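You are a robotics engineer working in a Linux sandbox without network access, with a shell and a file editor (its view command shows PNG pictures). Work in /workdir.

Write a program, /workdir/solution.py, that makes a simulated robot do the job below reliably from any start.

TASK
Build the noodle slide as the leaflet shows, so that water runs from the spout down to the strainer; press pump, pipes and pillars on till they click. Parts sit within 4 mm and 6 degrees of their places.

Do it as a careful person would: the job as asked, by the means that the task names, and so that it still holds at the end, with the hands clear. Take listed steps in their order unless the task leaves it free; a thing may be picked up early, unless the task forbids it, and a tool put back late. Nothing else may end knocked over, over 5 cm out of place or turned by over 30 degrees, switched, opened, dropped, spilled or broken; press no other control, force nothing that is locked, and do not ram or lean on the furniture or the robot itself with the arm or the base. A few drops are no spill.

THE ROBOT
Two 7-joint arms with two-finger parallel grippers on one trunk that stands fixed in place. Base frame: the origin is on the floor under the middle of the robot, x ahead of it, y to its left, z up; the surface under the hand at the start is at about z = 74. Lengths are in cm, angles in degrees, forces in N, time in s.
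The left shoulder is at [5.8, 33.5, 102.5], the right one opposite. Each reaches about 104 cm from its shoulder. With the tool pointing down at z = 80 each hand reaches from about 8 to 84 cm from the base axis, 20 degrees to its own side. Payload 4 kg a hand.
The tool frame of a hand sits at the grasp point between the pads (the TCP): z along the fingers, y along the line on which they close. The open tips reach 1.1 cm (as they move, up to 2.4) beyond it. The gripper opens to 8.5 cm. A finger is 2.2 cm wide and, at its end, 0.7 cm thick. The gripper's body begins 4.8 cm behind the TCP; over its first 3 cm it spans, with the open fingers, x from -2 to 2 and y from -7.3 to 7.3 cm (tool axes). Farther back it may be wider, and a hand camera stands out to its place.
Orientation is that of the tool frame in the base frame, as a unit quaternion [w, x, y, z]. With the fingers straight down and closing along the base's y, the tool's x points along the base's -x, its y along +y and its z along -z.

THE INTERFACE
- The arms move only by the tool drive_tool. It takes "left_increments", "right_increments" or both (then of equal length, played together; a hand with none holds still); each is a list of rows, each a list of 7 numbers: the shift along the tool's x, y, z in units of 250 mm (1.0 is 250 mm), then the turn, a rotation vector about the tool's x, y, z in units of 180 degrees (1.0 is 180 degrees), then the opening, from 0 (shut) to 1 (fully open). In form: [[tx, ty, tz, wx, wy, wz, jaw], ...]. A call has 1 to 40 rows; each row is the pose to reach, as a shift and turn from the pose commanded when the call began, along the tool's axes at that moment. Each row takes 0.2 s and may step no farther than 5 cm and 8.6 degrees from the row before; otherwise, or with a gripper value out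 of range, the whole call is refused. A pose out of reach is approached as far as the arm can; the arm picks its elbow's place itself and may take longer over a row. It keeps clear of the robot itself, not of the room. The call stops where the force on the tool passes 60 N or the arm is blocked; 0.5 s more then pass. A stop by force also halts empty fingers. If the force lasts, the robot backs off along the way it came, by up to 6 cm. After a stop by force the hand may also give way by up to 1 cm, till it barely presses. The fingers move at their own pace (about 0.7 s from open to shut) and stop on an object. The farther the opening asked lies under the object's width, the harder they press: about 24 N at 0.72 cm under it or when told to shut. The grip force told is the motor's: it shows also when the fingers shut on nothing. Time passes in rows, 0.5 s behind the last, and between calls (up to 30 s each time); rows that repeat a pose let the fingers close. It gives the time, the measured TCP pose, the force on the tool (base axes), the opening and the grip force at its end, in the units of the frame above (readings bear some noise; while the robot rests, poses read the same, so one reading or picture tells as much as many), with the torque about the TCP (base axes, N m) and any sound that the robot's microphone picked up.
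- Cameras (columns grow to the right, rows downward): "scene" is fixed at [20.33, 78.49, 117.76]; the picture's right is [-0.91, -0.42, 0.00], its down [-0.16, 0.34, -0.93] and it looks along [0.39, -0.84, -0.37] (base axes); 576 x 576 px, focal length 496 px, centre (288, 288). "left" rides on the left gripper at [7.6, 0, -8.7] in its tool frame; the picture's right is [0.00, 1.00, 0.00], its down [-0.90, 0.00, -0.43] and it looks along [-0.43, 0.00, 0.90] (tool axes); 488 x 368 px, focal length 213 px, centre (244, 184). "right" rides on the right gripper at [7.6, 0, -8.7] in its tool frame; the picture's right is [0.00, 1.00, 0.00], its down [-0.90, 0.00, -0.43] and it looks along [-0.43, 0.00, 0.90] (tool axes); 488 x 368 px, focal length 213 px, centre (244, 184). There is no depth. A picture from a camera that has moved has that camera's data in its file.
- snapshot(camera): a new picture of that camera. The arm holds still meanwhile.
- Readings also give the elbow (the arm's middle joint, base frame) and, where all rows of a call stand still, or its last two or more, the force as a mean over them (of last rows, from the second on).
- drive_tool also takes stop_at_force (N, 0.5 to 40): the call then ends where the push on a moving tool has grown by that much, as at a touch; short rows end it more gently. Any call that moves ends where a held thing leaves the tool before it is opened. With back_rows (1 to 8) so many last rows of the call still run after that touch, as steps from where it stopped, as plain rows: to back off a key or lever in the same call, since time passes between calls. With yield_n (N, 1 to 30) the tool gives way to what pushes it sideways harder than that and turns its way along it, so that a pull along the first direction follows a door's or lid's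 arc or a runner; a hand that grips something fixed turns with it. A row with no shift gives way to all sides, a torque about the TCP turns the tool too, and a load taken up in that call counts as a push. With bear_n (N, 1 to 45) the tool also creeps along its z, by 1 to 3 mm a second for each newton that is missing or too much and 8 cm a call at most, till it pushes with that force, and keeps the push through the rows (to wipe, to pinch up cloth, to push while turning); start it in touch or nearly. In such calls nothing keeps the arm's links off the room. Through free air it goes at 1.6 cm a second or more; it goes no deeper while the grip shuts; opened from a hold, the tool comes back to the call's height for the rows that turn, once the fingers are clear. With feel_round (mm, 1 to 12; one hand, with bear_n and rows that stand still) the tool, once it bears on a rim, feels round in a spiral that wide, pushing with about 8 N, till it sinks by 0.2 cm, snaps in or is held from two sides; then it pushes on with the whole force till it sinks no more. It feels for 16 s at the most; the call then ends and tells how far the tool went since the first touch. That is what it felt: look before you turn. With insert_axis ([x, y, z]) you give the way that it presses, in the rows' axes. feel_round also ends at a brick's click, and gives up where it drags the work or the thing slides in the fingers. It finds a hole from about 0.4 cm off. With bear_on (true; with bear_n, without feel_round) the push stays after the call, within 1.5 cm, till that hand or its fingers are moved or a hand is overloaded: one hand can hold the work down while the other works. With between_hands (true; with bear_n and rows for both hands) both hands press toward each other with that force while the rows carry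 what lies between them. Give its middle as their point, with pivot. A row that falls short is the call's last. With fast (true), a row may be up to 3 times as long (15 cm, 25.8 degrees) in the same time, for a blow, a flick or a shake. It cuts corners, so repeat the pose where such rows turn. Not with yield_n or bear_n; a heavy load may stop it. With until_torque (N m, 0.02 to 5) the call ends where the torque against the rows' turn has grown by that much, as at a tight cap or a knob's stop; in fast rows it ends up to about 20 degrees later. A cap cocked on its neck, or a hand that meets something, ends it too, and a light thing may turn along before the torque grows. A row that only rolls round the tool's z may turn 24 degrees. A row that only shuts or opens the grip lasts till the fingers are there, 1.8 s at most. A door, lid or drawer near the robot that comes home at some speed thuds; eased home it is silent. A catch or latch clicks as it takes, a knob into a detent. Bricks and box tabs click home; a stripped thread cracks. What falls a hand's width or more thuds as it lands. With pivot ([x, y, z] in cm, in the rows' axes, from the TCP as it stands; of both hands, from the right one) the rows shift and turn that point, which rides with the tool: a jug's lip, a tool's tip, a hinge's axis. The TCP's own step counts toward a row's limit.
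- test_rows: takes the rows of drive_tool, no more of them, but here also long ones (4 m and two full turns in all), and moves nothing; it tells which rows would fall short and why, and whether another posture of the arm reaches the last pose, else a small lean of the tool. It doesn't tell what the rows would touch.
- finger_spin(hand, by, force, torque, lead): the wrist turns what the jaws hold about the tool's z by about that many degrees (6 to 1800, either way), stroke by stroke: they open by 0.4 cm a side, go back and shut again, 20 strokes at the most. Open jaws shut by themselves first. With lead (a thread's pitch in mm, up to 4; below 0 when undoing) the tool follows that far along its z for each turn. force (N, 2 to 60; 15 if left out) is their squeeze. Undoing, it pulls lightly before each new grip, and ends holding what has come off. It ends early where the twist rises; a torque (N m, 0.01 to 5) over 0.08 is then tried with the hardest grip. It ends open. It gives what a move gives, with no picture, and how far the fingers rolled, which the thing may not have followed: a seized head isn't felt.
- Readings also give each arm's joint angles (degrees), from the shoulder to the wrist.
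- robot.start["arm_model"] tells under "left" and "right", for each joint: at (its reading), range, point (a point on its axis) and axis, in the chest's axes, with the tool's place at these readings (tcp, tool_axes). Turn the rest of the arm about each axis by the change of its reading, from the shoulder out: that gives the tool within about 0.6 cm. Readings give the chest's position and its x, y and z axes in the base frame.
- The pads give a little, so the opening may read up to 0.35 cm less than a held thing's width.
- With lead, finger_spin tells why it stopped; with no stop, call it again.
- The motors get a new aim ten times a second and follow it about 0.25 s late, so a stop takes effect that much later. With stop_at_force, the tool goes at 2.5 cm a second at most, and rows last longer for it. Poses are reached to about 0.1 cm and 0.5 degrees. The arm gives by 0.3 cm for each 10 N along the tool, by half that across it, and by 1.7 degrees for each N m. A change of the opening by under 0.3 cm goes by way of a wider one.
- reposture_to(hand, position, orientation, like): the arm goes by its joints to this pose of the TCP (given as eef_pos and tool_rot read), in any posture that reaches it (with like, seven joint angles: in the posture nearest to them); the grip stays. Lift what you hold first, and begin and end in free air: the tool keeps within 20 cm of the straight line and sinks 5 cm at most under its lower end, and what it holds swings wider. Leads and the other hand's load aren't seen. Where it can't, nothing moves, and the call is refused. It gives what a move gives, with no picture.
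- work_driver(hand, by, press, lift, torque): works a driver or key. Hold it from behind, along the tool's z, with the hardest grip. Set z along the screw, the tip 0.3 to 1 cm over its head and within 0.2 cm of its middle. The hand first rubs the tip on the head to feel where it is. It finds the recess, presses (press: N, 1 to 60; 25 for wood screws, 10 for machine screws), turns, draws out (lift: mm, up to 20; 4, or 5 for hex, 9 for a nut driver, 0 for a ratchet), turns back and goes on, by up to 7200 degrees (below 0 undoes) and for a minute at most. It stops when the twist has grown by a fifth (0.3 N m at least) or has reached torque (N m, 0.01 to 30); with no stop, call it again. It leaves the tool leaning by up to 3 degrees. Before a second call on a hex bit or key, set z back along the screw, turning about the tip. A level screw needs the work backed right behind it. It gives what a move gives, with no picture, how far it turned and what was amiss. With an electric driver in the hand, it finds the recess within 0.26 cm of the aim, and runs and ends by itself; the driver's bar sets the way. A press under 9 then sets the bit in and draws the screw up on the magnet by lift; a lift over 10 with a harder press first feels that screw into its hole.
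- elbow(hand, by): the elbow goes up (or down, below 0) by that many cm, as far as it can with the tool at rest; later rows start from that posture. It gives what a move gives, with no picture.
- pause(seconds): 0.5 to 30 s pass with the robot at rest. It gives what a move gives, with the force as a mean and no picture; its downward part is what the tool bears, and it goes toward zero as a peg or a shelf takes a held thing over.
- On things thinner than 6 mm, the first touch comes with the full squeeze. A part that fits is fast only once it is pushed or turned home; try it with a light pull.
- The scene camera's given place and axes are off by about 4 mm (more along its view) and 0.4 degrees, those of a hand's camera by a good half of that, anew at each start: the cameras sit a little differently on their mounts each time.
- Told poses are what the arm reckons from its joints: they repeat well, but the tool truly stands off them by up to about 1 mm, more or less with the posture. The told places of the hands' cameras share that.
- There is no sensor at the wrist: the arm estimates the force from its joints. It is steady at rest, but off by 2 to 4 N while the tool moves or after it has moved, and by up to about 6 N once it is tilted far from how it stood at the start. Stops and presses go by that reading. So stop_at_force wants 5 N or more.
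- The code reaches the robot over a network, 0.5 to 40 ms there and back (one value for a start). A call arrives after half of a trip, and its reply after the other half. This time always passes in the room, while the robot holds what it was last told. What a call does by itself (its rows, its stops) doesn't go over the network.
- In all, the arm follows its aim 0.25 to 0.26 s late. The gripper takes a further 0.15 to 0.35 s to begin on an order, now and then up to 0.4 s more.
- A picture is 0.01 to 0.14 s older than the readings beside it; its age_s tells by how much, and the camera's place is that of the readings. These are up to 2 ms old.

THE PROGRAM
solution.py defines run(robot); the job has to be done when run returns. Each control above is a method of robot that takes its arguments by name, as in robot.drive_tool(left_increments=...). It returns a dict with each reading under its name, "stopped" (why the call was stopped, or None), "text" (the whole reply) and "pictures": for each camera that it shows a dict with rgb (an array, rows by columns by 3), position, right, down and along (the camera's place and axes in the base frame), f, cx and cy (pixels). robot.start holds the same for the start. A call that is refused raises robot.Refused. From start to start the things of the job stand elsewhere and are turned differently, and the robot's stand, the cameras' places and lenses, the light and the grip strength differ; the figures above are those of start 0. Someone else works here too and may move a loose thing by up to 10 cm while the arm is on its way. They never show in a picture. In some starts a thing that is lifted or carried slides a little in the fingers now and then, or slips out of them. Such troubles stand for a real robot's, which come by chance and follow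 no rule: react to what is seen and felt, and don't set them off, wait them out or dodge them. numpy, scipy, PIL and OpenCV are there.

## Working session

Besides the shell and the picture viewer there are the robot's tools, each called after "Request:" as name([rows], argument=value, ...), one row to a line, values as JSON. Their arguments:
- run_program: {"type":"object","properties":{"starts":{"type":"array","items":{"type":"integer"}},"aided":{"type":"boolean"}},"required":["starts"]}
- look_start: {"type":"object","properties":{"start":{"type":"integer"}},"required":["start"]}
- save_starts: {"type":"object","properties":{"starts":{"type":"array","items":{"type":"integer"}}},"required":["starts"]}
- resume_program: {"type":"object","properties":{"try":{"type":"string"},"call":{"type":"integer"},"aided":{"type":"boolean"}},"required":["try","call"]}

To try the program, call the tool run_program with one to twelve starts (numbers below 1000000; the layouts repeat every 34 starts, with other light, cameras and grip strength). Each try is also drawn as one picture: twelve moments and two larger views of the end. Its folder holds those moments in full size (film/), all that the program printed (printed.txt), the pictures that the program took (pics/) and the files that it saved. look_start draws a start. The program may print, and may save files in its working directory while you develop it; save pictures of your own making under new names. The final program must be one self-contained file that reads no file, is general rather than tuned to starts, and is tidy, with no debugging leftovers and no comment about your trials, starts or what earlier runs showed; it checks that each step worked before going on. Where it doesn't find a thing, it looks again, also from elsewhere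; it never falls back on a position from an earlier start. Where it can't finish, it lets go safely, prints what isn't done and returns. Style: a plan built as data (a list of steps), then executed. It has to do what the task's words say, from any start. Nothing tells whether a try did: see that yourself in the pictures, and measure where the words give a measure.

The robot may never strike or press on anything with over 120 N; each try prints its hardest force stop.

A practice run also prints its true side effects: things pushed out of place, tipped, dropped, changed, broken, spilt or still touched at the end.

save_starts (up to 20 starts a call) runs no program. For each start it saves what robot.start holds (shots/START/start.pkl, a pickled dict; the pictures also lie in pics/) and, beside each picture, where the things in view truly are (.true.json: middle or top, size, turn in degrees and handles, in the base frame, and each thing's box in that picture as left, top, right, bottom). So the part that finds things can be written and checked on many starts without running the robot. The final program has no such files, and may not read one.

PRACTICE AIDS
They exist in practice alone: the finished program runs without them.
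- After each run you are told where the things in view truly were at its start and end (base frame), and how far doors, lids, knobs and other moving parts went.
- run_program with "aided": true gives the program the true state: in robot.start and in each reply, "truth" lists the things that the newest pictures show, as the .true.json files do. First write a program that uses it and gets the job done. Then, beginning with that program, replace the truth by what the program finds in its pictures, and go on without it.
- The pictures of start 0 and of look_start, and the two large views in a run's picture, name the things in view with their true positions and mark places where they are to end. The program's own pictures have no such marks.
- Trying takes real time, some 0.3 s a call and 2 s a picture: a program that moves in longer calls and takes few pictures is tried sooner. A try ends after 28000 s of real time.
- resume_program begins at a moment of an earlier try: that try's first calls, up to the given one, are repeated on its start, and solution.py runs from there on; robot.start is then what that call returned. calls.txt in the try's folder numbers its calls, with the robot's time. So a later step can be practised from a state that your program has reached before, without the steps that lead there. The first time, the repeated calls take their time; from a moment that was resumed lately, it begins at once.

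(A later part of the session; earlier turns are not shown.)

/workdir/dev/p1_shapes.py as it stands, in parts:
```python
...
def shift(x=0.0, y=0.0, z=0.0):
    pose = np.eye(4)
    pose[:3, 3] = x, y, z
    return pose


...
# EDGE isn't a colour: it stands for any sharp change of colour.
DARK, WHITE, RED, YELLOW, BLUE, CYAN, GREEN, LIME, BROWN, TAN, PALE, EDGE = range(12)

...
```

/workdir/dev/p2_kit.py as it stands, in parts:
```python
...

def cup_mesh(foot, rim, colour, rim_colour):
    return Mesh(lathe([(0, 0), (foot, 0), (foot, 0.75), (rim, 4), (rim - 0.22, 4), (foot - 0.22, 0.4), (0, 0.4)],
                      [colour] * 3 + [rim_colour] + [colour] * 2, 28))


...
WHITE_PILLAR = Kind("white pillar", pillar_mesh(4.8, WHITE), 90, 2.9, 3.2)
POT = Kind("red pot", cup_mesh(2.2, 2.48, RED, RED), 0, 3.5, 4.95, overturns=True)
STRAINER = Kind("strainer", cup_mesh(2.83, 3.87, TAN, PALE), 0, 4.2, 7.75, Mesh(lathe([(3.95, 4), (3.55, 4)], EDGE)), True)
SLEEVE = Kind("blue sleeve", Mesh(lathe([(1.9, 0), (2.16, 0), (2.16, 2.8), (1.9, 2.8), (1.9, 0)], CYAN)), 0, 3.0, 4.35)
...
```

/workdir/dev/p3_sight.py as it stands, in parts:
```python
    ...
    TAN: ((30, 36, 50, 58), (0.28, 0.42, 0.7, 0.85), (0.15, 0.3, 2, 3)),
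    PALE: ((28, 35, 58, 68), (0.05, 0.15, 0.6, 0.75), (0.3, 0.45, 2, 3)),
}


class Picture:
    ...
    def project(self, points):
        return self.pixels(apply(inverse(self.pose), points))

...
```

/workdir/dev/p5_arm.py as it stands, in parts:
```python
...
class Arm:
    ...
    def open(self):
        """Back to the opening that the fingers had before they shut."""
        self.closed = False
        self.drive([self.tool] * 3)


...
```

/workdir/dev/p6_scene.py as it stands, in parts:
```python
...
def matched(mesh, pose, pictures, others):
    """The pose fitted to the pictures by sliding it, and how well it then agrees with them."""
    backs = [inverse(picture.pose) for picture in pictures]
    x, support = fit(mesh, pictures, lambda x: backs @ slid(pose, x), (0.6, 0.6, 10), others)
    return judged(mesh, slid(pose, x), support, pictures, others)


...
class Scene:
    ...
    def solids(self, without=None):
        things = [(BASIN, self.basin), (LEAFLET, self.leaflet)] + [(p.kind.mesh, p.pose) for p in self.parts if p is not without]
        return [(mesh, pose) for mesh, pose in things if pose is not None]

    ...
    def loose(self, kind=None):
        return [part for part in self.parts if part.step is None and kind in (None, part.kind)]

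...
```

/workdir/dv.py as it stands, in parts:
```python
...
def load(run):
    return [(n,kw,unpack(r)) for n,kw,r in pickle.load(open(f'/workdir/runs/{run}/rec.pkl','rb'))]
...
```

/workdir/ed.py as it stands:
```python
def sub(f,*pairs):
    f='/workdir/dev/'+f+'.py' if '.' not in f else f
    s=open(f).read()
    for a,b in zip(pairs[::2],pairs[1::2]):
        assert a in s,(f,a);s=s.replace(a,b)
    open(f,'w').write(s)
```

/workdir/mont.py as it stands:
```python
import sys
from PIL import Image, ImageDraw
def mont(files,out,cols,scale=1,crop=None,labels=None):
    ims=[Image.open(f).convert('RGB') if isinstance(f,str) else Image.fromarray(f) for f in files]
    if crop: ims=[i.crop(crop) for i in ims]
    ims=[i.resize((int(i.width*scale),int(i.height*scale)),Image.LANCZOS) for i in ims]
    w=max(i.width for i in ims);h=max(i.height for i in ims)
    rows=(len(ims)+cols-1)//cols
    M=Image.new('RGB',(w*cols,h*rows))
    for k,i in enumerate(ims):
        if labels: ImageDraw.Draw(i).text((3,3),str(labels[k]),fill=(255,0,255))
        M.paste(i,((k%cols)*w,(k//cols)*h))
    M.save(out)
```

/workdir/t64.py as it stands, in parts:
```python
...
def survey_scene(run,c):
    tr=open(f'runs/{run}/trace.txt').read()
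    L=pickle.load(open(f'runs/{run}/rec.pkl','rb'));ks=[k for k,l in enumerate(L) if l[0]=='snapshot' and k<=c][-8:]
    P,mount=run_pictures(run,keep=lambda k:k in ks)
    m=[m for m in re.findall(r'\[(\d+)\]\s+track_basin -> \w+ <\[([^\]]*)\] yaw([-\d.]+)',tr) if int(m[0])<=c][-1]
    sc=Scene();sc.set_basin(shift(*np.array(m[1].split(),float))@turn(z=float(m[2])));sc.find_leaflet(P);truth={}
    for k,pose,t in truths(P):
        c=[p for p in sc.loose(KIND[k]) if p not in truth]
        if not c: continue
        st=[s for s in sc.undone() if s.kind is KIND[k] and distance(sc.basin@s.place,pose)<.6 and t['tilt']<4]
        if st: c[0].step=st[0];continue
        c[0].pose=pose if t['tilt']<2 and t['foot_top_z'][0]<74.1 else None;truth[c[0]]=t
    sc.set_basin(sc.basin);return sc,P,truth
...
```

```bash
cd /workdir && (python t65.py 3 0,1,3,4,5,7,9,13,14,15 0 3 6 11 12 15 > o1.txt 2>&1 &) ; python chk.py 037 | cut -c1-200 | head -120
```

```text
037_start115 ['white pillar d0.16 y0 t7', 'chute d1.47 y0 t10', 'chute d4.80 y178 t17', 'chute d12.87 y90 t0', 'brown pipe d53.23 y0 t0', 'spout d100.11 y80 t90'] worst 0.18cm 0.2deg basin yaw -0.2 fe
     slide 288 [-0.2  -0.01  0.33  0.06  8.79 -0.42] 0.48
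     slide 307 [-9.0e-02  2.0e-02  0.0e+00  1.0e-02  1.2e+01 -3.0e-02] 0.25
     slide 315 [ 0.03 -0.01 -1.08  0.04 -0.17 -0.06] 0.27
     slide 319 [-0.03  0.02 -0.01 -0.03  0.27  0.06] 0.27
     slide 681 [-0.03  0.   -0.06  0.    5.19  0.06] 0.38
     slide 689 [-0.06  0.08 -0.24 -0.04  1.   -0.22] 0.40
     slide 697 [ 0.13 -0.05  0.1  -0.01  4.63  0.68] 0.53
     slide 782 [ 3.000e-02  1.000e-02 -5.900e-01  0.000e+00  1.167e+01  2.700e-01] 0.29
     slide 790 [-0.    0.   -0.   -0.    1.55 -0.03] 0.12
     [58] TEST DROP blue sleeve
     [77]       {} -> [58.41, -22.28, 86.07] F[1.9, 0.8, -0.6] w8.52  thud
     [77] TEST DROP red pot
     [96] TEST DROP strainer
     [114] TEST DROP chute
     [133]       {} -> [30.42, 30.1, 89.73] F[-0.6, 0.4, 1.9] w8.52  thud
     [133] TEST DROP spout
     [175]     plan_detour -> (T(4.9 left blue sleeve <[72.19 59.55 76.16] yaw-40.9 lean90.0> tilt78 o5.8 [1.47 0.   1.91] 195 165) <[ 33.4  -29.37  76.16] yaw45.0 lean90.0>) 
     [194]     plan_detour -> (T(2.5 left blue sleeve <[ 33.44 -29.27  76.16] yaw-150.9 lean90.0> tilt48 o5.8 [-1.11  0.    2.6 ] 195 315) <[ 34.39 -28.38  74.  ] yaw0.0 lean0
     [255]     plan_detour -> (T(9.1 left red pot <[ 63.44 -23.61  78.29] yaw9.7 lean174.4> tilt132 o6.2 [-0.4   0.    1.24] 135 0) <[ 32.4  -19.38  76.19] yaw0.0 lean86.0>)  
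     [274]     plan_detour -> (T(5.9 left red pot <[ 32.5  -19.26  76.19] yaw1.7 lean86.0> tilt48 o6.3 [-0.77  0.    2.29] 0 330) <[ 34.39 -19.38  74.  ] yaw0.0 lean0.0>)  7s
     [311]     seat -> False gap 0.45 38s
     [315]    !! attempt the red pot lies too crooked in the fingers
     [343]     plan_detour -> (T(8.1 left red pot <[ 33.77 -18.8   78.  ] yaw-26.6 lean180.0> tilt126 o6.3 [-0.42  0.    1.69] 345 0) <[ 32.4  -19.38  76.19] yaw0.0 lean86.0>)
     [345]    !! attempt the left hand fell short of its aim
     [363]     plan_detour -> (T(8.7 left red pot <[ 33.76 -18.7   78.  ] yaw135.0 lean180.0> tilt132 o6.3 [-0.39  0.    1.65] 15 0) <[ 32.4  -19.38  76.19] yaw0.0 lean86.0>) 
     [366]    !! attempt the left hand fell short of its aim
     [384]     plan_detour -> (T(8.7 left red pot <[ 33.78 -18.69  78.  ] yaw-90.0 lean180.0> tilt132 o6.3 [-0.39  0.    1.65] 0 0) <[ 32.4  -19.38  76.19] yaw0.0 lean86.0>)  
     [386]    !! attempt the left hand fell short of its aim
     [403]     plan_detour -> (T(8.8 left red pot <[ 33.8  -18.73  78.  ] yaw0.0 lean180.0> tilt126 o6.1 [-0.45  0.    0.58] 165 0) <[ 32.4  -19.38  76.19] yaw0.0 lean86.0>)  
     [405]    !! attempt the left hand fell short of its aim
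     [423]     plan_detour -> (T(8.9 left red pot <[ 33.78 -18.78  78.  ] yaw180.0 lean180.0> tilt126 o6.1 [-0.45  0.    0.58] 345 0) <[ 32.4  -19.38  76.19] yaw0.0 lean86.0>)
     [426]    !! attempt the left hand fell short of its aim
     [444]     plan_detour -> (T(8.6 left red pot <[ 33.72 -18.78  78.  ] yaw180.0 lean180.0> tilt126 o6.2 [-0.43  0.    1.28] 315 0) <[ 32.4  -19.38  76.19] yaw0.0 lean86.0>)
     [446]    !! attempt the left hand fell short of its aim
     [463]     plan_detour -> (T(8.6 left red pot <[ 33.79 -18.68  78.  ] yaw0.0 lean180.0> tilt132 o6.3 [0.39 0.   1.65] 210 180) <[ 32.4  -19.38  76.19] yaw0.0 lean86.0>)  1
     [484]     plan_detour -> (T(4.7 left red pot <[ 32.3  -19.41  76.19] yaw179.8 lean86.0> tilt48 o6.3 [-0.39  0.    2.35] 180 330) <[ 34.39 -19.38  74.  ] yaw0.0 lean0.0>) 
     [677]     seat -> False gap 1.36 35s
     [685]     seat -> False gap 1.49 31s
     [693]     seat -> False gap 1.60 26s
     [693]    !! attempt the chute doesn't go on
     [741]    !! attempt the chute doesn't sit right
     [778]     seat -> False gap 0.72 26s
     [786]     seat -> False gap 0.81 30s
     [817]     plan_detour -> (T(7.7 left chute <[56.39 34.21 75.37] yaw-116.6 lean80.5> tilt72 o5.4 [0.   2.33 0.86] 0 0) <[ 42.74 -25.38  74.94] yaw90.0 lean16.0>)  
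     [834]    !! attempt the left hand fell short of its aim
037_start116 too few fast parts feels 0 minq 0
     slide 163 [ 0.08 -0.01 -0.05  0.   -2.14  0.  ] 0.46
     [57]       {} -> [51.1, 34.87, 89.59] F[-0.7, 0.9, 1.7] w8.52  thud
     [57] TEST DROP blue sleeve
     [76]       {} -> [48.3, -49.14, 88.51] F[-0.9, -0.3, -0.2] w8.52  thud
     [76] TEST DROP red pot
     [94] TEST DROP strainer
     [126] TEST DROP spout
     [168]     plan_detour -> (T(1.8 left blue sleeve <[56.45 41.76 76.16] yaw15.4 lean90.0> tilt66 o5.8 [0.55 0.   1.84] 165 180) <[37.81 13.86 76.16] yaw0.0 lean90.0>)  27s
     [188]     plan_detour -> (T(9.4 right blue sleeve <[37.91 13.59 76.16] yaw179.8 lean90.0> tilt54 o5.8 [1.21 0.   2.48] 0 135) <[39.21 13.86 74.  ] yaw0.0 lean0.0>)  26s
     [209]    !! attempt the right hand fell short of its aim
     [210]    !! look_again the right hand fell short of its aim
     [211]    !! look_again the right hand fell short of its aim
     [212]    !! look_again the right hand fell short of its aim
     [213]    !! look_again the right hand fell short of its aim
     [214]    !! look_again the right hand fell short of its aim
     [215]    !! look_again the right hand fell short of its aim
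     [216]    !! look_again the right hand fell short of its aim
     [217]    !! look_again the right hand fell short of its aim
     [218]    !! look_again the right hand fell short of its aim
     [219]    !! look_again the right hand fell short of its aim
     [220]    !! look_again the right hand fell short of its aim
     [221]    !! look_again the right hand fell short of its aim
     [222]    !! look_again the right hand fell short of its aim
037_start117 OK worst 0.17cm 1.4deg basin yaw -0.4 feels 1 minq 0.21
     slide 169 [ 0.03 -0.01  0.24 -0.13 -1.19 -0.01] 0.52
     slide 227 [ 5.000e-01 -0.000e+00 -3.000e-01  0.000e+00  1.105e+01  1.000e-02] 0.77
     slide 246 [-2.900e-01 -2.000e-02  4.300e-01  1.000e-02  1.004e+01  4.000e-02] 0.37
     slide 491 [-0.04  0.05 -0.24  0.04 -0.03 -0.06] 0.49
     slide 591 [ 4.000e-02  1.000e-02  5.700e-01 -2.000e-02 -1.045e+01 -3.400e-01] 0.30
     [58]       {} -> [67.75, -21.05, 88.68] F[2.2, 1.1, -1.5] w8.53  thud
     [58] TEST DROP blue sleeve
     [77] TEST DROP red pot
     [97]       {} -> [47.13, -9.98, 89.48] F[1.5, 0.5, -2.1] w8.53  thud
     [97] TEST DROP strainer
     [116] TEST DROP chute
     [134] TEST DROP spout
     [212]     plan_detour -> (T(9.5 right red pot <[ 58.63 -42.55  78.  ] yaw0.0 lean180.0> tilt126 o6.3 [-0.42  0.    1.69] 0 0) <[ 48.34 -37.38  76.19] yaw45.0 lean86.0>)  
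     [232]     plan_detour -> (T(5.1 right red pot <[ 48.53 -36.96  76.19] yaw42.3 lean86.0> tilt48 o6.3 [-1.06  0.    2.56] 15 150) <[ 49.75 -35.97  74.  ] yaw0.0 lean0.0>)  
     [262]       {} -> [50.39, -36.59, 97.66] F[1.2, -0.7, -1.5] w0.0 stopped in row 7 (right hand): the held thing left the tool; the comma thud
     [262]    !! attempt the red pot slipped out of the fingers
     [282]     plan_detour -> (T(4.7 right red pot <[ 49.6  -36.98  75.69] yaw-141.9 lean82.2> tilt48 o6.3 [-1.06  0.    2.95] 345 150) <[ 49.75 -35.97  74.  ] yaw0.0 lean0.0>
     [360]     plan_detour -> (T(0.3 right white pillar <[ 75.38 -24.68  74.  ] yaw73.5 lean0.0> tilt0 o4.7 [0.  0.  2.9] 90 180) <[ 70.75 -23.97  74.  ] yaw45.0 lean0.0>)  3s
     [557]     plan_detour -> (T(11.3 right spout <[71.26 27.49 77.27] yaw102.7 lean175.5> tilt132 o4.7 [ 0.    1.73 -0.86] 0 0) <[ 73.75 -25.56  75.62] yaw168.5 lean90.0>)  1
     [576]     plan_detour -> (T(5.7 right spout <[ 73.76 -25.56  75.62] yaw173.4 lean90.0> tilt66 o4.7 [0.  1.8 1.2] 0 0) <[ 73.31 -23.97  74.99] yaw90.0 lean16.0>)  
     [599]    !! attempt the right hand fell short of its aim
     [602]    !! look_again the right hand fell short of its aim
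037_start118 ['blue sleeve d0.00 y0 t180', 'red pillar d98.10 y17 t92', 'chute d20.35 y90 t0', 'chute d32.65 y0 t0', 'chute d38.41 y90 t0', 'chute d31.36 y180 t0', 'brown pipe d44.23 y0 t0', 'spout d4
     slide 230 [-0.02  0.02 -0.46 -0.02  0.24 -0.09] 0.45
     slide 252 [-0.1  -0.    0.25 -0.02  0.01  0.18] 0.30
     slide 273 [-4.000e-02 -2.000e-02 -2.000e-02  0.000e+00  1.163e+01  1.000e-02] 0.26
     slide 281 [ 0.06  0.   -1.07 -0.01 -0.19  0.03] 0.37
     [60]       {} -> [53.51, -47.23, 85.09] F[-0.4, -0.8, -1.3] w8.48  thud
     [60] TEST DROP blue sleeve
     [80]       {} -> [65.48, -29.21, 87.18] F[-0.6, -0.8, -1.8] w8.52  thud
     [80] TEST DROP red pot
     [98]       {} -> [53.47, -26.17, 86.51] F[0.2, -0.7, -1.9] w8.52  thud
     [98] TEST DROP strainer
     [117] TEST DROP chute
     [135] TEST DROP spout
     [215]     plan_detour -> (T(8.9 right red pot <[ 69.65 -28.89  78.2 ] yaw14.3 lean174.5> tilt132 o6.1 [-0.41  0.    0.53] 0 0) <[43.03 23.41 76.19] yaw45.0 lean86.0>)  32
     [235]     plan_detour -> (T(3.5 left red pot <[43.3  23.75 76.19] yaw45.1 lean86.0> tilt48 o6.3 [-1.06  0.    2.95] 15 60) <[44.44 24.82 74.  ] yaw0.0 lean0.0>)  8s
     [277]     seat -> False gap 0.63 38s
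     [281]    !! attempt the red pot lies too crooked in the fingers
     [309]     plan_detour -> (T(8.3 right red pot <[43.86 23.52 78.  ] yaw0.0 lean180.0> tilt132 o6.3 [-0.39  0.    1.65] 0 0) <[43.03 23.41 76.19] yaw45.0 lean86.0>)  24s
     [328]     plan_detour -> (T(3.5 left red pot <[43.21 23.15 76.19] yaw44.6 lean86.0> tilt48 o6.3 [-1.06  0.    2.95] 15 60) <[44.44 24.82 74.  ] yaw0.0 lean0.0>)  7s
     [465]    !! attempt the red pillar isn't to be seen
     [485]    !! attempt the red pillar isn't to be seen
     [503]    !! attempt the red pillar isn't to be seen
     [522]     plan_detour ->   
     [522]    !! attempt no grip on the red pillar was within reach
     [540]    !! attempt the red pillar isn't to be seen
     [559]    !! attempt the red pillar isn't to be seen
     [578]     plan_detour ->   
```

```bash
cd /workdir && cat t64.py; cat t18.py; python - <<'E'
from dv import *
for run,calls in (('037_start115',(255,260,274,292,343)),('037_start118',(215,220,235,256,309)),('037_start117',(212,232,282))):
    L=pickle.load(open(f'runs/{run}/rec.pkl','rb'))
    for c in calls:
        seen=[]
        for n,kw,r in L[c-16:c+1][::-1]:
            for t in r.get('truth') or []:
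                if 'pot' in t['name'] and not any(np.linalg.norm(np.subtract(u['centre'],t['centre']))<1.5 for u in seen): seen.append(t)
        print(run,c,[(t['centre'],t['tilt']) for t in seen])
E
```

```text
# finder on a recorded survey: t64.py RUN:call  (the 8 pictures up to that call); truth for what stands, finder for what has fallen
from dv import *
import re
def survey_scene(run,c):
    tr=open(f'runs/{run}/trace.txt').read()
    L=pickle.load(open(f'runs/{run}/rec.pkl','rb'));ks=[k for k,l in enumerate(L) if l[0]=='snapshot' and k<=c][-8:]
    P,mount=run_pictures(run,keep=lambda k:k in ks)
    m=[m for m in re.findall(r'\[(\d+)\]\s+track_basin -> \w+ <\[([^\]]*)\] yaw([-\d.]+)',tr) if int(m[0])<=c][-1]
    sc=Scene();sc.set_basin(shift(*np.array(m[1].split(),float))@turn(z=float(m[2])));sc.find_leaflet(P);truth={}
    for k,pose,t in truths(P):
        c=[p for p in sc.loose(KIND[k]) if p not in truth]
        if not c: continue
        st=[s for s in sc.undone() if s.kind is KIND[k] and distance(sc.basin@s.place,pose)<.6 and t['tilt']<4]
        if st: c[0].step=st[0];continue
        c[0].pose=pose if t['tilt']<2 and t['foot_top_z'][0]<74.1 else None;truth[c[0]]=t
    sc.set_basin(sc.basin);return sc,P,truth
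def err(p,pose,t):
    if pose is None: return 'None'
    return f"d{np.linalg.norm(apply(pose,p.kind.mesh.middle)-t['centre']):.1f} t{lean(pose)-t['tilt']:.0f}"
if __name__=='__main__':
  for a in sys.argv[1:]:
    run,c=a.split(':');sc,P,truth=survey_scene(run,int(c));places=sc.table_places(1.0);ims=[]
    for p,t in truth.items():
        if p.pose is not None: continue
        p.dropped=True;t0=time.time();m=sc.search_dropped(p,P,places,12);u=sc.search(p,P,places,12)
        print(a,p.kind.name,t['tilt'],t['centre'],f'{m.quality:.2f}',err(p,m.pose,t),f'upright {u.quality:.2f}',f'{time.time()-t0:.0f}s',flush=True)
        if m.quality>SURE: p.pose=m.pose
from dv import *
# t18.py run:call,call ... -> montage of program pictures
ims=[];lab=[]
for a in sys.argv[1:]:
    run,cs=a.split(':');L=pickle.load(open(f'runs/{run}/rec.pkl','rb'))
    for c in map(int,cs.split(',')):
        while L[c][0]!='snapshot': c-=1
        ims.append(unpack(L[c][2])['pictures'][L[c][1]['camera']]['rgb']);lab.append(f'{run} {c}')
mont(ims,'v/a.png',min(3,len(ims)),1.0,labels=lab)
037_start115 255 [([63.5, -23.6, 76.0], 0), ([49.4, 4.4, 76.6], 0), ([49.4, 4.4, 79.2], 1), ([49.4, 4.3, 82.0], 0), ([32.2, -15.0, 82.0], 0), ([32.2, -15.1, 76.0], 0)]
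037_start115 260 [([63.5, -23.6, 76.0], 0), ([49.4, 4.4, 76.6], 0), ([49.4, 4.4, 79.2], 1), ([49.4, 4.3, 82.0], 0), ([32.2, -15.0, 82.0], 0), ([32.2, -15.1, 76.0], 0)]
037_start115 274 [([34.8, -19.1, 76.3], 86), ([49.4, 4.4, 76.6], 0), ([34.7, -19.5, 79.3], 99), ([34.6, -19.3, 93.1], 99), ([63.6, -23.6, 91.9], 0), ([63.6, -23.6, 76.0], 0)]
037_start115 292 [([34.1, -19.0, 76.1], 179), ([49.4, 4.4, 76.6], 0), ([34.1, -19.1, 77.6], 179), ([34.3, -19.3, 81.1], 171)]
037_start115 343 []
037_start118 215 [([69.7, -28.9, 76.0], 0), ([59.3, -5.6, 76.6], 0), ([59.3, -5.8, 79.2], 0), ([59.5, -5.6, 85.9], 1), ([43.3, -39.9, 86.0], 0), ([43.3, -39.9, 76.0], 0)]
037_start118 220 [([69.7, -28.9, 76.0], 0), ([59.3, -5.6, 76.6], 0), ([59.3, -5.8, 79.2], 0), ([59.5, -5.6, 85.9], 1), ([43.3, -39.9, 86.0], 0), ([43.3, -39.9, 76.0], 0)]
037_start118 235 [([45.2, 25.5, 76.3], 86), ([59.3, -5.6, 76.6], 0), ([44.9, 25.2, 77.8], 97), ([44.6, 25.0, 79.6], 98), ([44.5, 25.0, 87.4], 98), ([54.6, 0.5, 86.1], 52), ([69.6, -29.0, 86.0], 0), ([69.6, -28.9, 76.0], 0)]
037_start118 256 [([44.3, 24.4, 76.0], 180), ([59.3, -5.6, 76.6], 0), ([44.6, 24.7, 78.7], 171), ([44.6, 24.6, 81.1], 171)]
037_start118 309 []
037_start117 212 [([58.6, -42.6, 76.0], 0), ([64.2, -0.6, 76.6], 0), ([64.3, -0.4, 79.1], 0), ([64.2, -0.5, 85.9], 0), ([86.6, -40.0, 86.0], 0), ([86.6, -40.0, 76.0], 0)]
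037_start117 232 [([50.1, -35.5, 76.3], 86), ([64.2, -0.6, 76.6], 0), ([50.3, -35.6, 78.1], 105), ([49.8, -36.1, 79.8], 94), ([52.5, -38.5, 79.8], 55), ([58.6, -42.6, 80.0], 0), ([58.6, -42.6, 76.0], 0)]
037_start117 282 [([48.0, -38.1, 76.3], 86), ([64.2, -0.6, 76.6], 0)]
```

```bash
cd /workdir && cat dv.py && cat > t71.py <<'E'
from t64 import *
cases=[('037_start115',255,(63.5,-23.6),0),('037_start118',215,(69.7,-28.9),0),('037_start117',212,(58.6,-42.6),0),('037_start115',343,(33.77,-18.8),180),('037_start118',309,(43.86,23.52),180)]
ims=[];lab=[]
for run,c,xy,tl in cases:
    sc,P,truth=survey_scene(run,c)
    p=[q for q in sc.loose(POT)][0];others=sc.solids(p);out=[]
    for rest in (POT.rests[0],POT.rests[2]):
        m=matched(POT.mesh,shift(*xy,74)@rest,P,others);out.append(f'{m.quality:.2f}/{m.edges:.2f}')
    print(run,c,tl,out)
    best3=sorted(P,key=lambda q:np.linalg.norm(q.project(np.array([[*xy,76]]))[0]-(244,150)))[:4]
    for q in best3:
        u,v=q.project(np.array([[*xy,76]]))[0].round().astype(int);u=np.clip(u,30,458);v=np.clip(v,30,338)
        ims.append(cv2.resize(np.uint8(q.rgb[v-30:v+30,u-30:u+30]),None,fx=4,fy=4,interpolation=cv2.INTER_CUBIC));lab.append(f'{run[-3:]} {tl}')
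mont(ims,'v/a.png',4,1.0,labels=lab)
E
python t71.py
```

```text
import pickle,json,glob,sys,time
from mont import *
def lib(*names):
    return ''.join(open(f'/workdir/dev/{n}.py').read() for n in names)
exec(compile(lib('p1_shapes','p2_kit','p3_sight','p4_search','p5_arm','p6_scene','p7_plan'),'lib','exec'))
def tool_of(read,h):
    q=read[h+'_tool_rot'];T=np.eye(4);T[:3,:3]=Rotation.from_quat([q[1],q[2],q[3],q[0]]).as_matrix();T[:3,3]=read[h+'_eef_pos'];return T
def mkpic(l,mount,gains=None):
    return Picture(l['pic'],l['read'][l['cam']+'_grip_width'],mount[l['cam']],gains and gains[l['cam']])
def overlay(pic,solids,scale=3,crop=None,pad=14,free=True):
    im=cv2.resize(np.clip(pic.rgb,0,255).astype(np.uint8),None,fx=scale,fy=scale,interpolation=cv2.INTER_CUBIC)
    vs=[(m,inverse(pic.pose)@T) for m,T in solids];allp=[]
    for m,v in vs:
        pts,n,_=outline(pic,m,v,(),2.0)
        if not len(pts): continue
        P=apply(v,pts);px=pic.pixels(P)
        ok=unhidden(P,vs)&(pic.shows(px)|(not free));allp.append(px[ok])
        for u in px[ok]: cv2.circle(im,tuple(int(k) for k in (u+.5)*scale*16-8),10,(255,0,255),-1,cv2.LINE_AA,4)
    if free:
        cs,_=cv2.findContours(cv2.resize(pic.free,None,fx=scale,fy=scale,interpolation=cv2.INTER_NEAREST),cv2.RETR_LIST,cv2.CHAIN_APPROX_NONE);cv2.drawContours(im,cs,-1,(0,255,255),1)
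    if crop is True and allp and len(allp[0]):
        a=allp[0];lo=np.maximum(a.min(0)-pad,0)*scale;hi=(a.max(0)+pad)*scale
        im=im[int(lo[1]):int(hi[1]),int(lo[0]):int(hi[0])]
    elif crop and crop is not True: im=im[crop[1]*scale:crop[3]*scale,crop[0]*scale:crop[2]*scale]
    return im.copy()
MESH=dict(pump=PUMP,sleeve=SLEEVE,pot=POT,strainer=STRAINER,green=GREEN_PIPE,brown=BROWN_PIPE,red=RED_PILLAR,yellow=YELLOW_PILLAR,blue=BLUE_PILLAR,white=WHITE_PILLAR,chute=CHUTE,spout=SPOUT);KIND=dict(MESH);MESH={k:v.mesh for k,v in KIND.items()}
NAMES={'green chute':'chute','blue filter sleeve':'sleeve','water spout':'spout','noodle strainer':'strainer','red relish pot':'pot','red pillar':'red','yellow pillar':'yellow','blue pillar':'blue','white pillar':'white','little white pump':'pump','long green pipe':'green','short brown pipe':'brown'}
def truepose(t):
    k=NAMES[t['name']];m=MESH[k]
    return k,shift(t['centre'][0],t['centre'][1],t['foot_top_z'][0])@turn(z=t['yaw'])@shift(-m.middle[0],0,0)
def start_truth(i):
    T={}
    for c in ['scene','right','left']:
        for t in json.load(open(f'/workdir/shots/{i}/pics/000_{c}.true.json'))['things']: T[(t['name'],tuple(t['centre']))]=t
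    return [truepose(t) for t in T.values() if t['name'] in NAMES]
def render_labels(pic,solids,step=1):
    lab=np.full((pic.height,pic.width),-1);dep=np.full(lab.shape,np.inf);who=np.full(lab.shape,-1)
    for k,(m,T) in enumerate(solids):
        v=inverse(pic.pose)@T;P=apply(v,m.vertices)
        if (P[:,2]<1).any(): continue
        px=pic.pixels(P);lo=np.maximum(np.floor(px.min(0)),0).astype(int);hi=np.minimum(np.ceil(px.max(0))+1,(pic.width,pic.height)).astype(int)
        if (hi<=lo).any(): continue
        X,Y=np.meshgrid(np.arange(lo[0],hi[0]),np.arange(lo[1],hi[1]));X=X.ravel();Y=Y.ravel();C=apply(v,m.corners)
        front=np.sum(C[:,0]*(m.normals@v[:3,:3].T),1)<0;C=C[front];col=m.colours[front]
        for a in range(0,len(X),8000):
            x,y=X[a:a+8000],Y[a:a+8000]
            d,f=first_hits(np.stack([(x-pic.centre[0])/pic.focal,(y-pic.centre[1])/pic.focal,x*0+1.],1),C)
            ok=d<dep[y,x];dep[y[ok],x[ok]]=d[ok];lab[y[ok],x[ok]]=col[f[ok]];who[y[ok],x[ok]]=k
    return lab,who

PAL=np.array([(40,40,60),(255,255,255),(255,0,0),(255,255,0),(0,0,255),(0,220,255),(0,160,0),(170,255,120),(130,60,0),(230,150,60),(255,200,255)],float)
def classes(pic):
    k=pic.shades.argmax(0);w=pic.shades.max(0)[...,None]
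    return (PAL[k]*w+np.array([128,128,128])*(1-w)).astype(np.uint8)*pic.free[...,None]

def unpack(rep):
    rep=dict(rep)
    if rep.get('pictures'): rep['pictures']={c:{**p,'rgb':cv2.imdecode(np.frombuffer(p['rgb'],np.uint8),1)} for c,p in rep['pictures'].items()}
    return rep
def load(run):
    return [(n,kw,unpack(r)) for n,kw,r in pickle.load(open(f'/workdir/runs/{run}/rec.pkl','rb'))]
def run_mount(run):
    import re,os
    f=f'/workdir/runs/{run}/trace.txt'
    if not os.path.exists(f): return None
    l=[l for l in open(f) if 'calibrate' in l][-1];a=re.findall(r'\[([^\]]*)\]',l)[-2:]
    return {h:np.array(v.split(),float) for h,v in zip(('left','right'),a)}
def run_pictures(run,mount=None,keep=lambda k:True):
    mount=mount or run_mount(run)
    L=load(run);s=L[0][2];mount=mount or {h:np.zeros(6) for h in('left','right')}
    w={h:s[h+'_grip_width'] for h in mount};g={h:Picture(s['pictures'][h],w[h],mount[h]).gains for h in mount};out=[]
    for k,(n,kw,r) in enumerate(L):
        for h in mount: w[h]=r.get(h+'_grip_width',w[h])
        if n=='snapshot' and keep(k):
            h=kw['camera'];p=Picture(r['pictures'][h],min(w[h],8.5),mount[h],g[h]);p.hand=h;p.w=w[h];p.call=k;p.truth=r.get('truth');out.append(p)
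    return out,mount

def fit_on_table(mesh, pose, pictures, others, reaches=(4, 2.5, 1.5), spread=(0.6, 0.6, 10)):
    backs = [inverse(picture.pose) for picture in pictures]
    x, support = fit(mesh, pictures, lambda x: backs @ slid(pose, x), spread, others, reaches)
    return slid(pose, x), support
def truths(P):
    T={}
    for p in P:
        for t in p.truth:
            if t['name'] in NAMES: T[(t['name'],tuple(np.round(t['centre'])))]=(*truepose(t),t)
    return list(T.values())
037_start115 255 0 ['0.00/0.00', '0.00/0.00']
037_start118 215 0 ['0.17/0.72', '0.05/0.31']
037_start117 212 0 ['0.00/0.00', '0.00/0.00']
037_start115 343 180 ['0.31/0.38', '0.59/0.71']
037_start118 309 180 ['0.27/0.32', '0.53/0.65']
```

View /workdir/v/a.png

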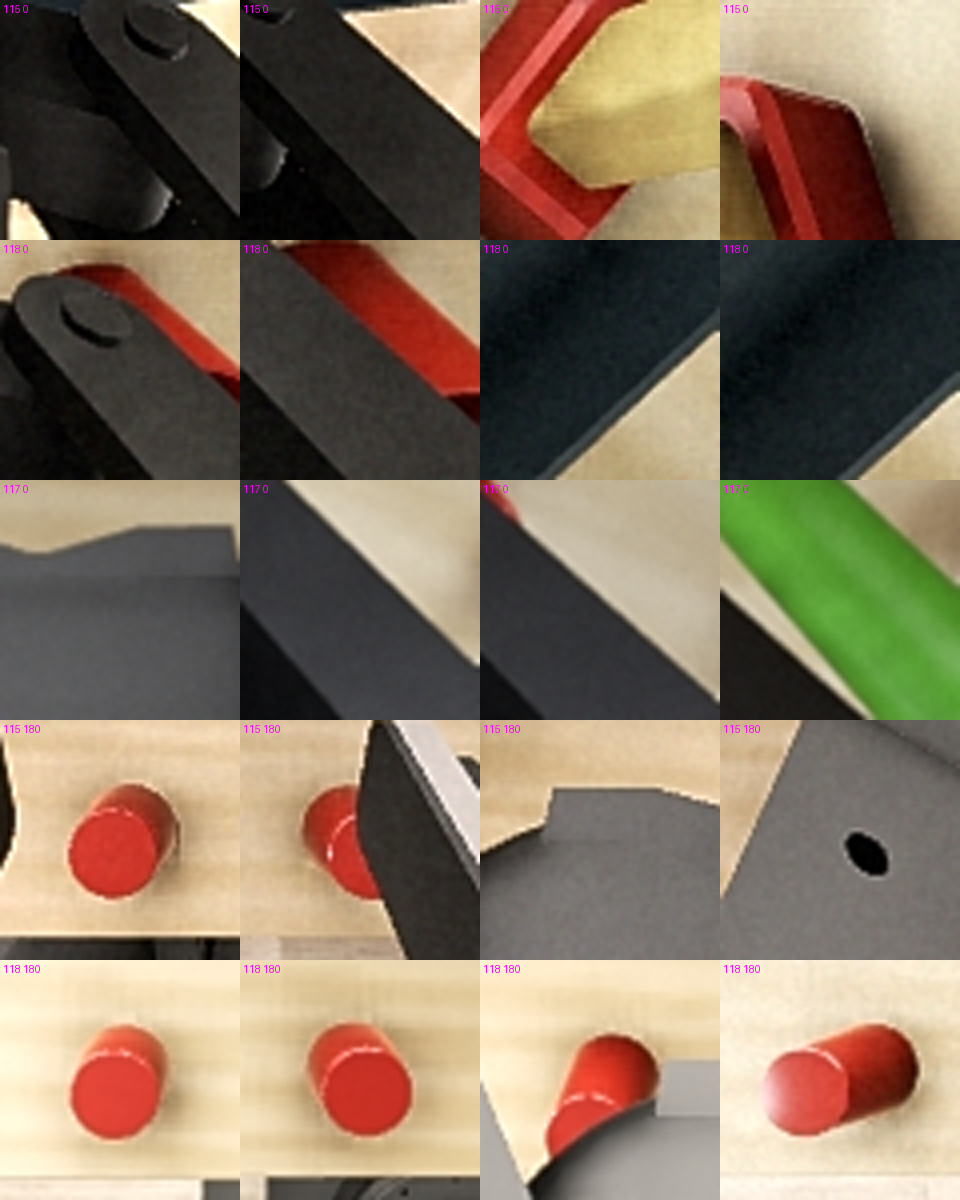

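```bash
cd /workdir && for r in 115 118 117; do grep -E "find_toppled|find_parts" runs/037_start$r/trace.txt | head -3 | cut -c1-420; done; cat o1.txt
```

```text
[20]     find_parts ->  chute:[70.9 40.1] chute:[59.1 34.2] chute:[49.4 39. ] chute:[40.9 37.6] red pot:[ 32.1 -15. ] red pot:[ 66.6 -22.1] red pillar:[ 51.4 -14. ] yellow pillar:[70.5 -8.7] blue sleeve:[32.  -4.1] blue pillar:[ 48.6 -27.9] brown pipe:[ 57.2 -38.7] green pipe:[ 55.2 -32.4] spout:[30.3 30.1] strainer:[ 75.5 -31.5] pump:[ 40.6 -14.3] white pillar:[ 37.6 -42.1] 34s
[156]     find_parts ->  chute:[71.  39.9] chute:[48.8 38.8] chute:[56.3 34.2] chute:[41.  37.4] red pot:[ 32.1 -15.2] red pot:[ 63.5 -23.7] red pillar:[ 51.4 -14.1] yellow pillar:[70.5 -8.8] blue sleeve:[73.3 59.5] blue pillar:[ 48.6 -28.1] brown pipe:[ 57.2 -38.9] green pipe:[ 55.2 -32.5] spout:[ 54.8 -31.3] strainer:[ 46.3 -37.1] pump:[ 40.6 -14.4] white pillar:[ 37.6 -42.3] 249s
[156]     find_toppled ->  chute:[54.3 35.3 75.9]78 red pot:[ 63.5 -23.8  76.3]174 blue sleeve:[73.2 58.6 76.2]90 spout:[ 52.9 -31.2  75.5]155 168s
[20]     find_parts ->  chute:[79.5 35.7] chute:[58.4 24.8] chute:[66.  28.1] chute:[50.7 25.2] red pot:[ 64.8 -31.2] red pot:[ 43.2 -39.8] red pillar:[ 42.7 -47.2] yellow pillar:[ 77.9 -23.3] blue sleeve:[ 85.2 -39.9] blue pillar:[ 50.6 -39.3] brown pipe:[ 58.2 -40.4] green pipe:[ 67.7 -42.3] spout:[42.4 19.2] strainer:[ 50.1 -27.8] pump:[ 42.  -14.1] white pillar:[43.   7.8] 40s
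[157]     find_parts ->  chute:[79.5 35.6] chute:[58.6 24.8] chute:[66.  28.1] chute:[55.5 44.6] red pot:[ 69.6 -29. ] red pot:[ 43.2 -39.9] red pillar:None yellow pillar:[ 78.  -23.3] blue sleeve:[ 65.9 -47. ] blue pillar:[ 50.6 -39.3] brown pipe:[ 58.2 -40.4] green pipe:[ 67.6 -42.3] spout:[53.7 40.7] strainer:[ 57.5 -26.2] pump:[ 42.  -14.2] white pillar:[43.   7.7] 144s
[157]     find_toppled ->  chute:[55.4 46.9 75.9]78 red pot:[ 69.6 -29.1  76.2]174 spout:[52.7 42.2 75.2]90 290s
[19]     find_parts ->  chute:[63.1 34.5] chute:[56.  35.4] chute:[73.1 28.2] chute:[86.1 37.1] red pot:[ 86.7 -39.8] red pot:[ 68.2 -45.8] red pillar:[ 56.3 -23.9] yellow pillar:[ 50.1 -21.9] blue sleeve:[ 64.6 -23.3] blue pillar:[ 68.7 -38. ] brown pipe:[ 77.4 -35. ] green pipe:[ 65.9 -31.4] spout:[48.4 29.2] strainer:[ 47.2 -10. ] pump:[ 56. -33.] white pillar:[ 75.4 -24.6] 44s
[156]     find_parts ->  chute:[62.5 34.5] chute:[55.9 35.5] chute:[74.2 33.6] chute:[86.2 37. ] red pot:[ 86.6 -39.8] red pot:[ 58.6 -42.5] red pillar:[ 56.3 -23.9] yellow pillar:[ 50.1 -21.9] blue sleeve:[ 71.3 -20.9] blue pillar:[ 68.6 -38.1] brown pipe:[ 77.4 -35. ] green pipe:[ 66.  -31.5] spout:[71.2 27.7] strainer:[48.6 -9.2] pump:[ 56.  -32.9] white pillar:[ 75.4 -24.7] 17s
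[156]     find_toppled ->  red pot:[ 58.6 -42.5  76. ]180 spout:[71.7 25.4 75.5]176 269s
```

```bash
cd /workdir && sed -i "s/('037_start115',255/('037_start115',156/; s/('037_start118',215/('037_start118',157/; s/('037_start117',212/('037_start117',156/" t71.py && sed -i "s/best3=sorted(P,key=lambda q:/best3=sorted(P,key=lambda q:1000*(1-q.shows(q.project(np.array([[*xy,77]])))[0])+/" t71.py && python t71.py
```

```text
037_start115 156 0 ['0.42/0.49', '0.38/0.47']
037_start118 157 0 ['0.42/0.48', '0.42/0.51']
037_start117 156 0 ['0.32/0.39', '0.44/0.56']
037_start115 343 180 ['0.31/0.38', '0.59/0.71']
037_start118 309 180 ['0.27/0.32', '0.53/0.65']
```

View /workdir/v/a.png

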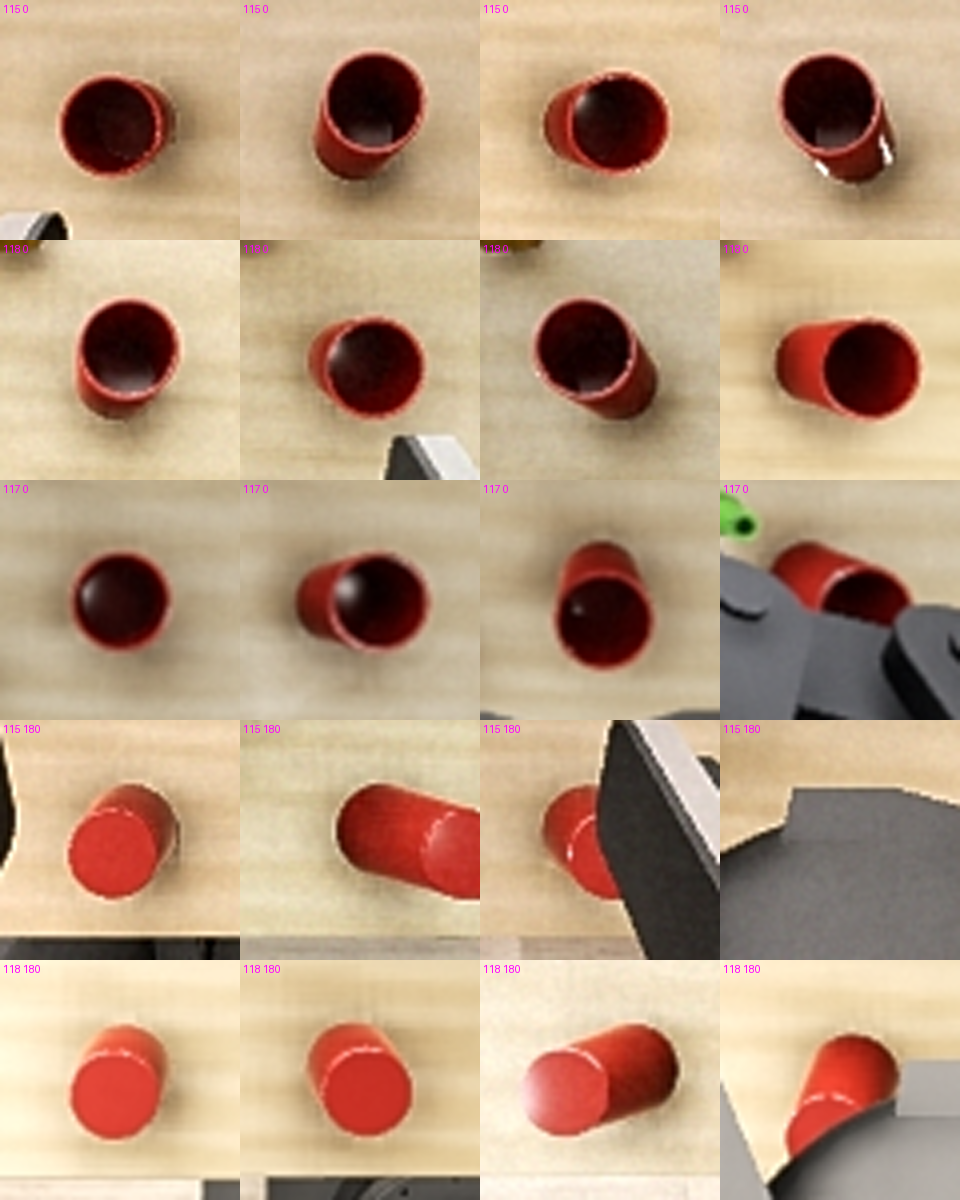

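```bash
cd /workdir && cat ed.py && python - <<'E'
from ed import *
sub('p1_shapes',"DARK, WHITE, RED, YELLOW, BLUE, CYAN, GREEN, LIME, BROWN, TAN, PALE, EDGE = range(12)","DARK, WHITE, RED, YELLOW, BLUE, CYAN, GREEN, LIME, BROWN, TAN, PALE, SCARLET, EDGE = range(13)")
sub('p2_kit','''def cup_mesh(foot, rim, colour, rim_colour):''','''def cup_mesh(foot, rim, colour, foot_colour, rim_colour):''',
'''[colour] * 3 + [rim_colour] + [colour] * 2, 28))''','''[foot_colour] + [colour] * 2 + [rim_colour] + [colour] * 2, 28))''',
'cup_mesh(2.2, 2.48, RED, RED)','cup_mesh(2.2, 2.48, RED, SCARLET, RED)','cup_mesh(2.83, 3.87, TAN, PALE)','cup_mesh(2.83, 3.87, TAN, TAN, PALE)')
sub('p3_sight','''    PALE: ((28, 35, 58, 68), (0.05, 0.15, 0.6, 0.75), (0.3, 0.45, 2, 3)),
''','''    PALE: ((28, 35, 58, 68), (0.05, 0.15, 0.6, 0.75), (0.3, 0.45, 2, 3)),
    SCARLET: ((-30, -15, 14, 24), (0.2, 0.35, 2, 3), (0.22, 0.4, 2, 3)),
''')
E
python t71.py; cat o1.txt
```

```text
def sub(f,*pairs):
    f='/workdir/dev/'+f+'.py' if '.' not in f else f
    s=open(f).read()
    for a,b in zip(pairs[::2],pairs[1::2]):
        assert a in s,(f,a);s=s.replace(a,b)
    open(f,'w').write(s)
037_start115 156 0 ['0.42/0.49', '0.16/0.37']
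037_start118 157 0 ['0.42/0.48', '0.16/0.38']
037_start117 156 0 ['0.32/0.39', '0.15/0.42']
037_start115 343 180 ['0.31/0.38', '0.59/0.71']
037_start118 309 180 ['0.27/0.32', '0.53/0.65']
```

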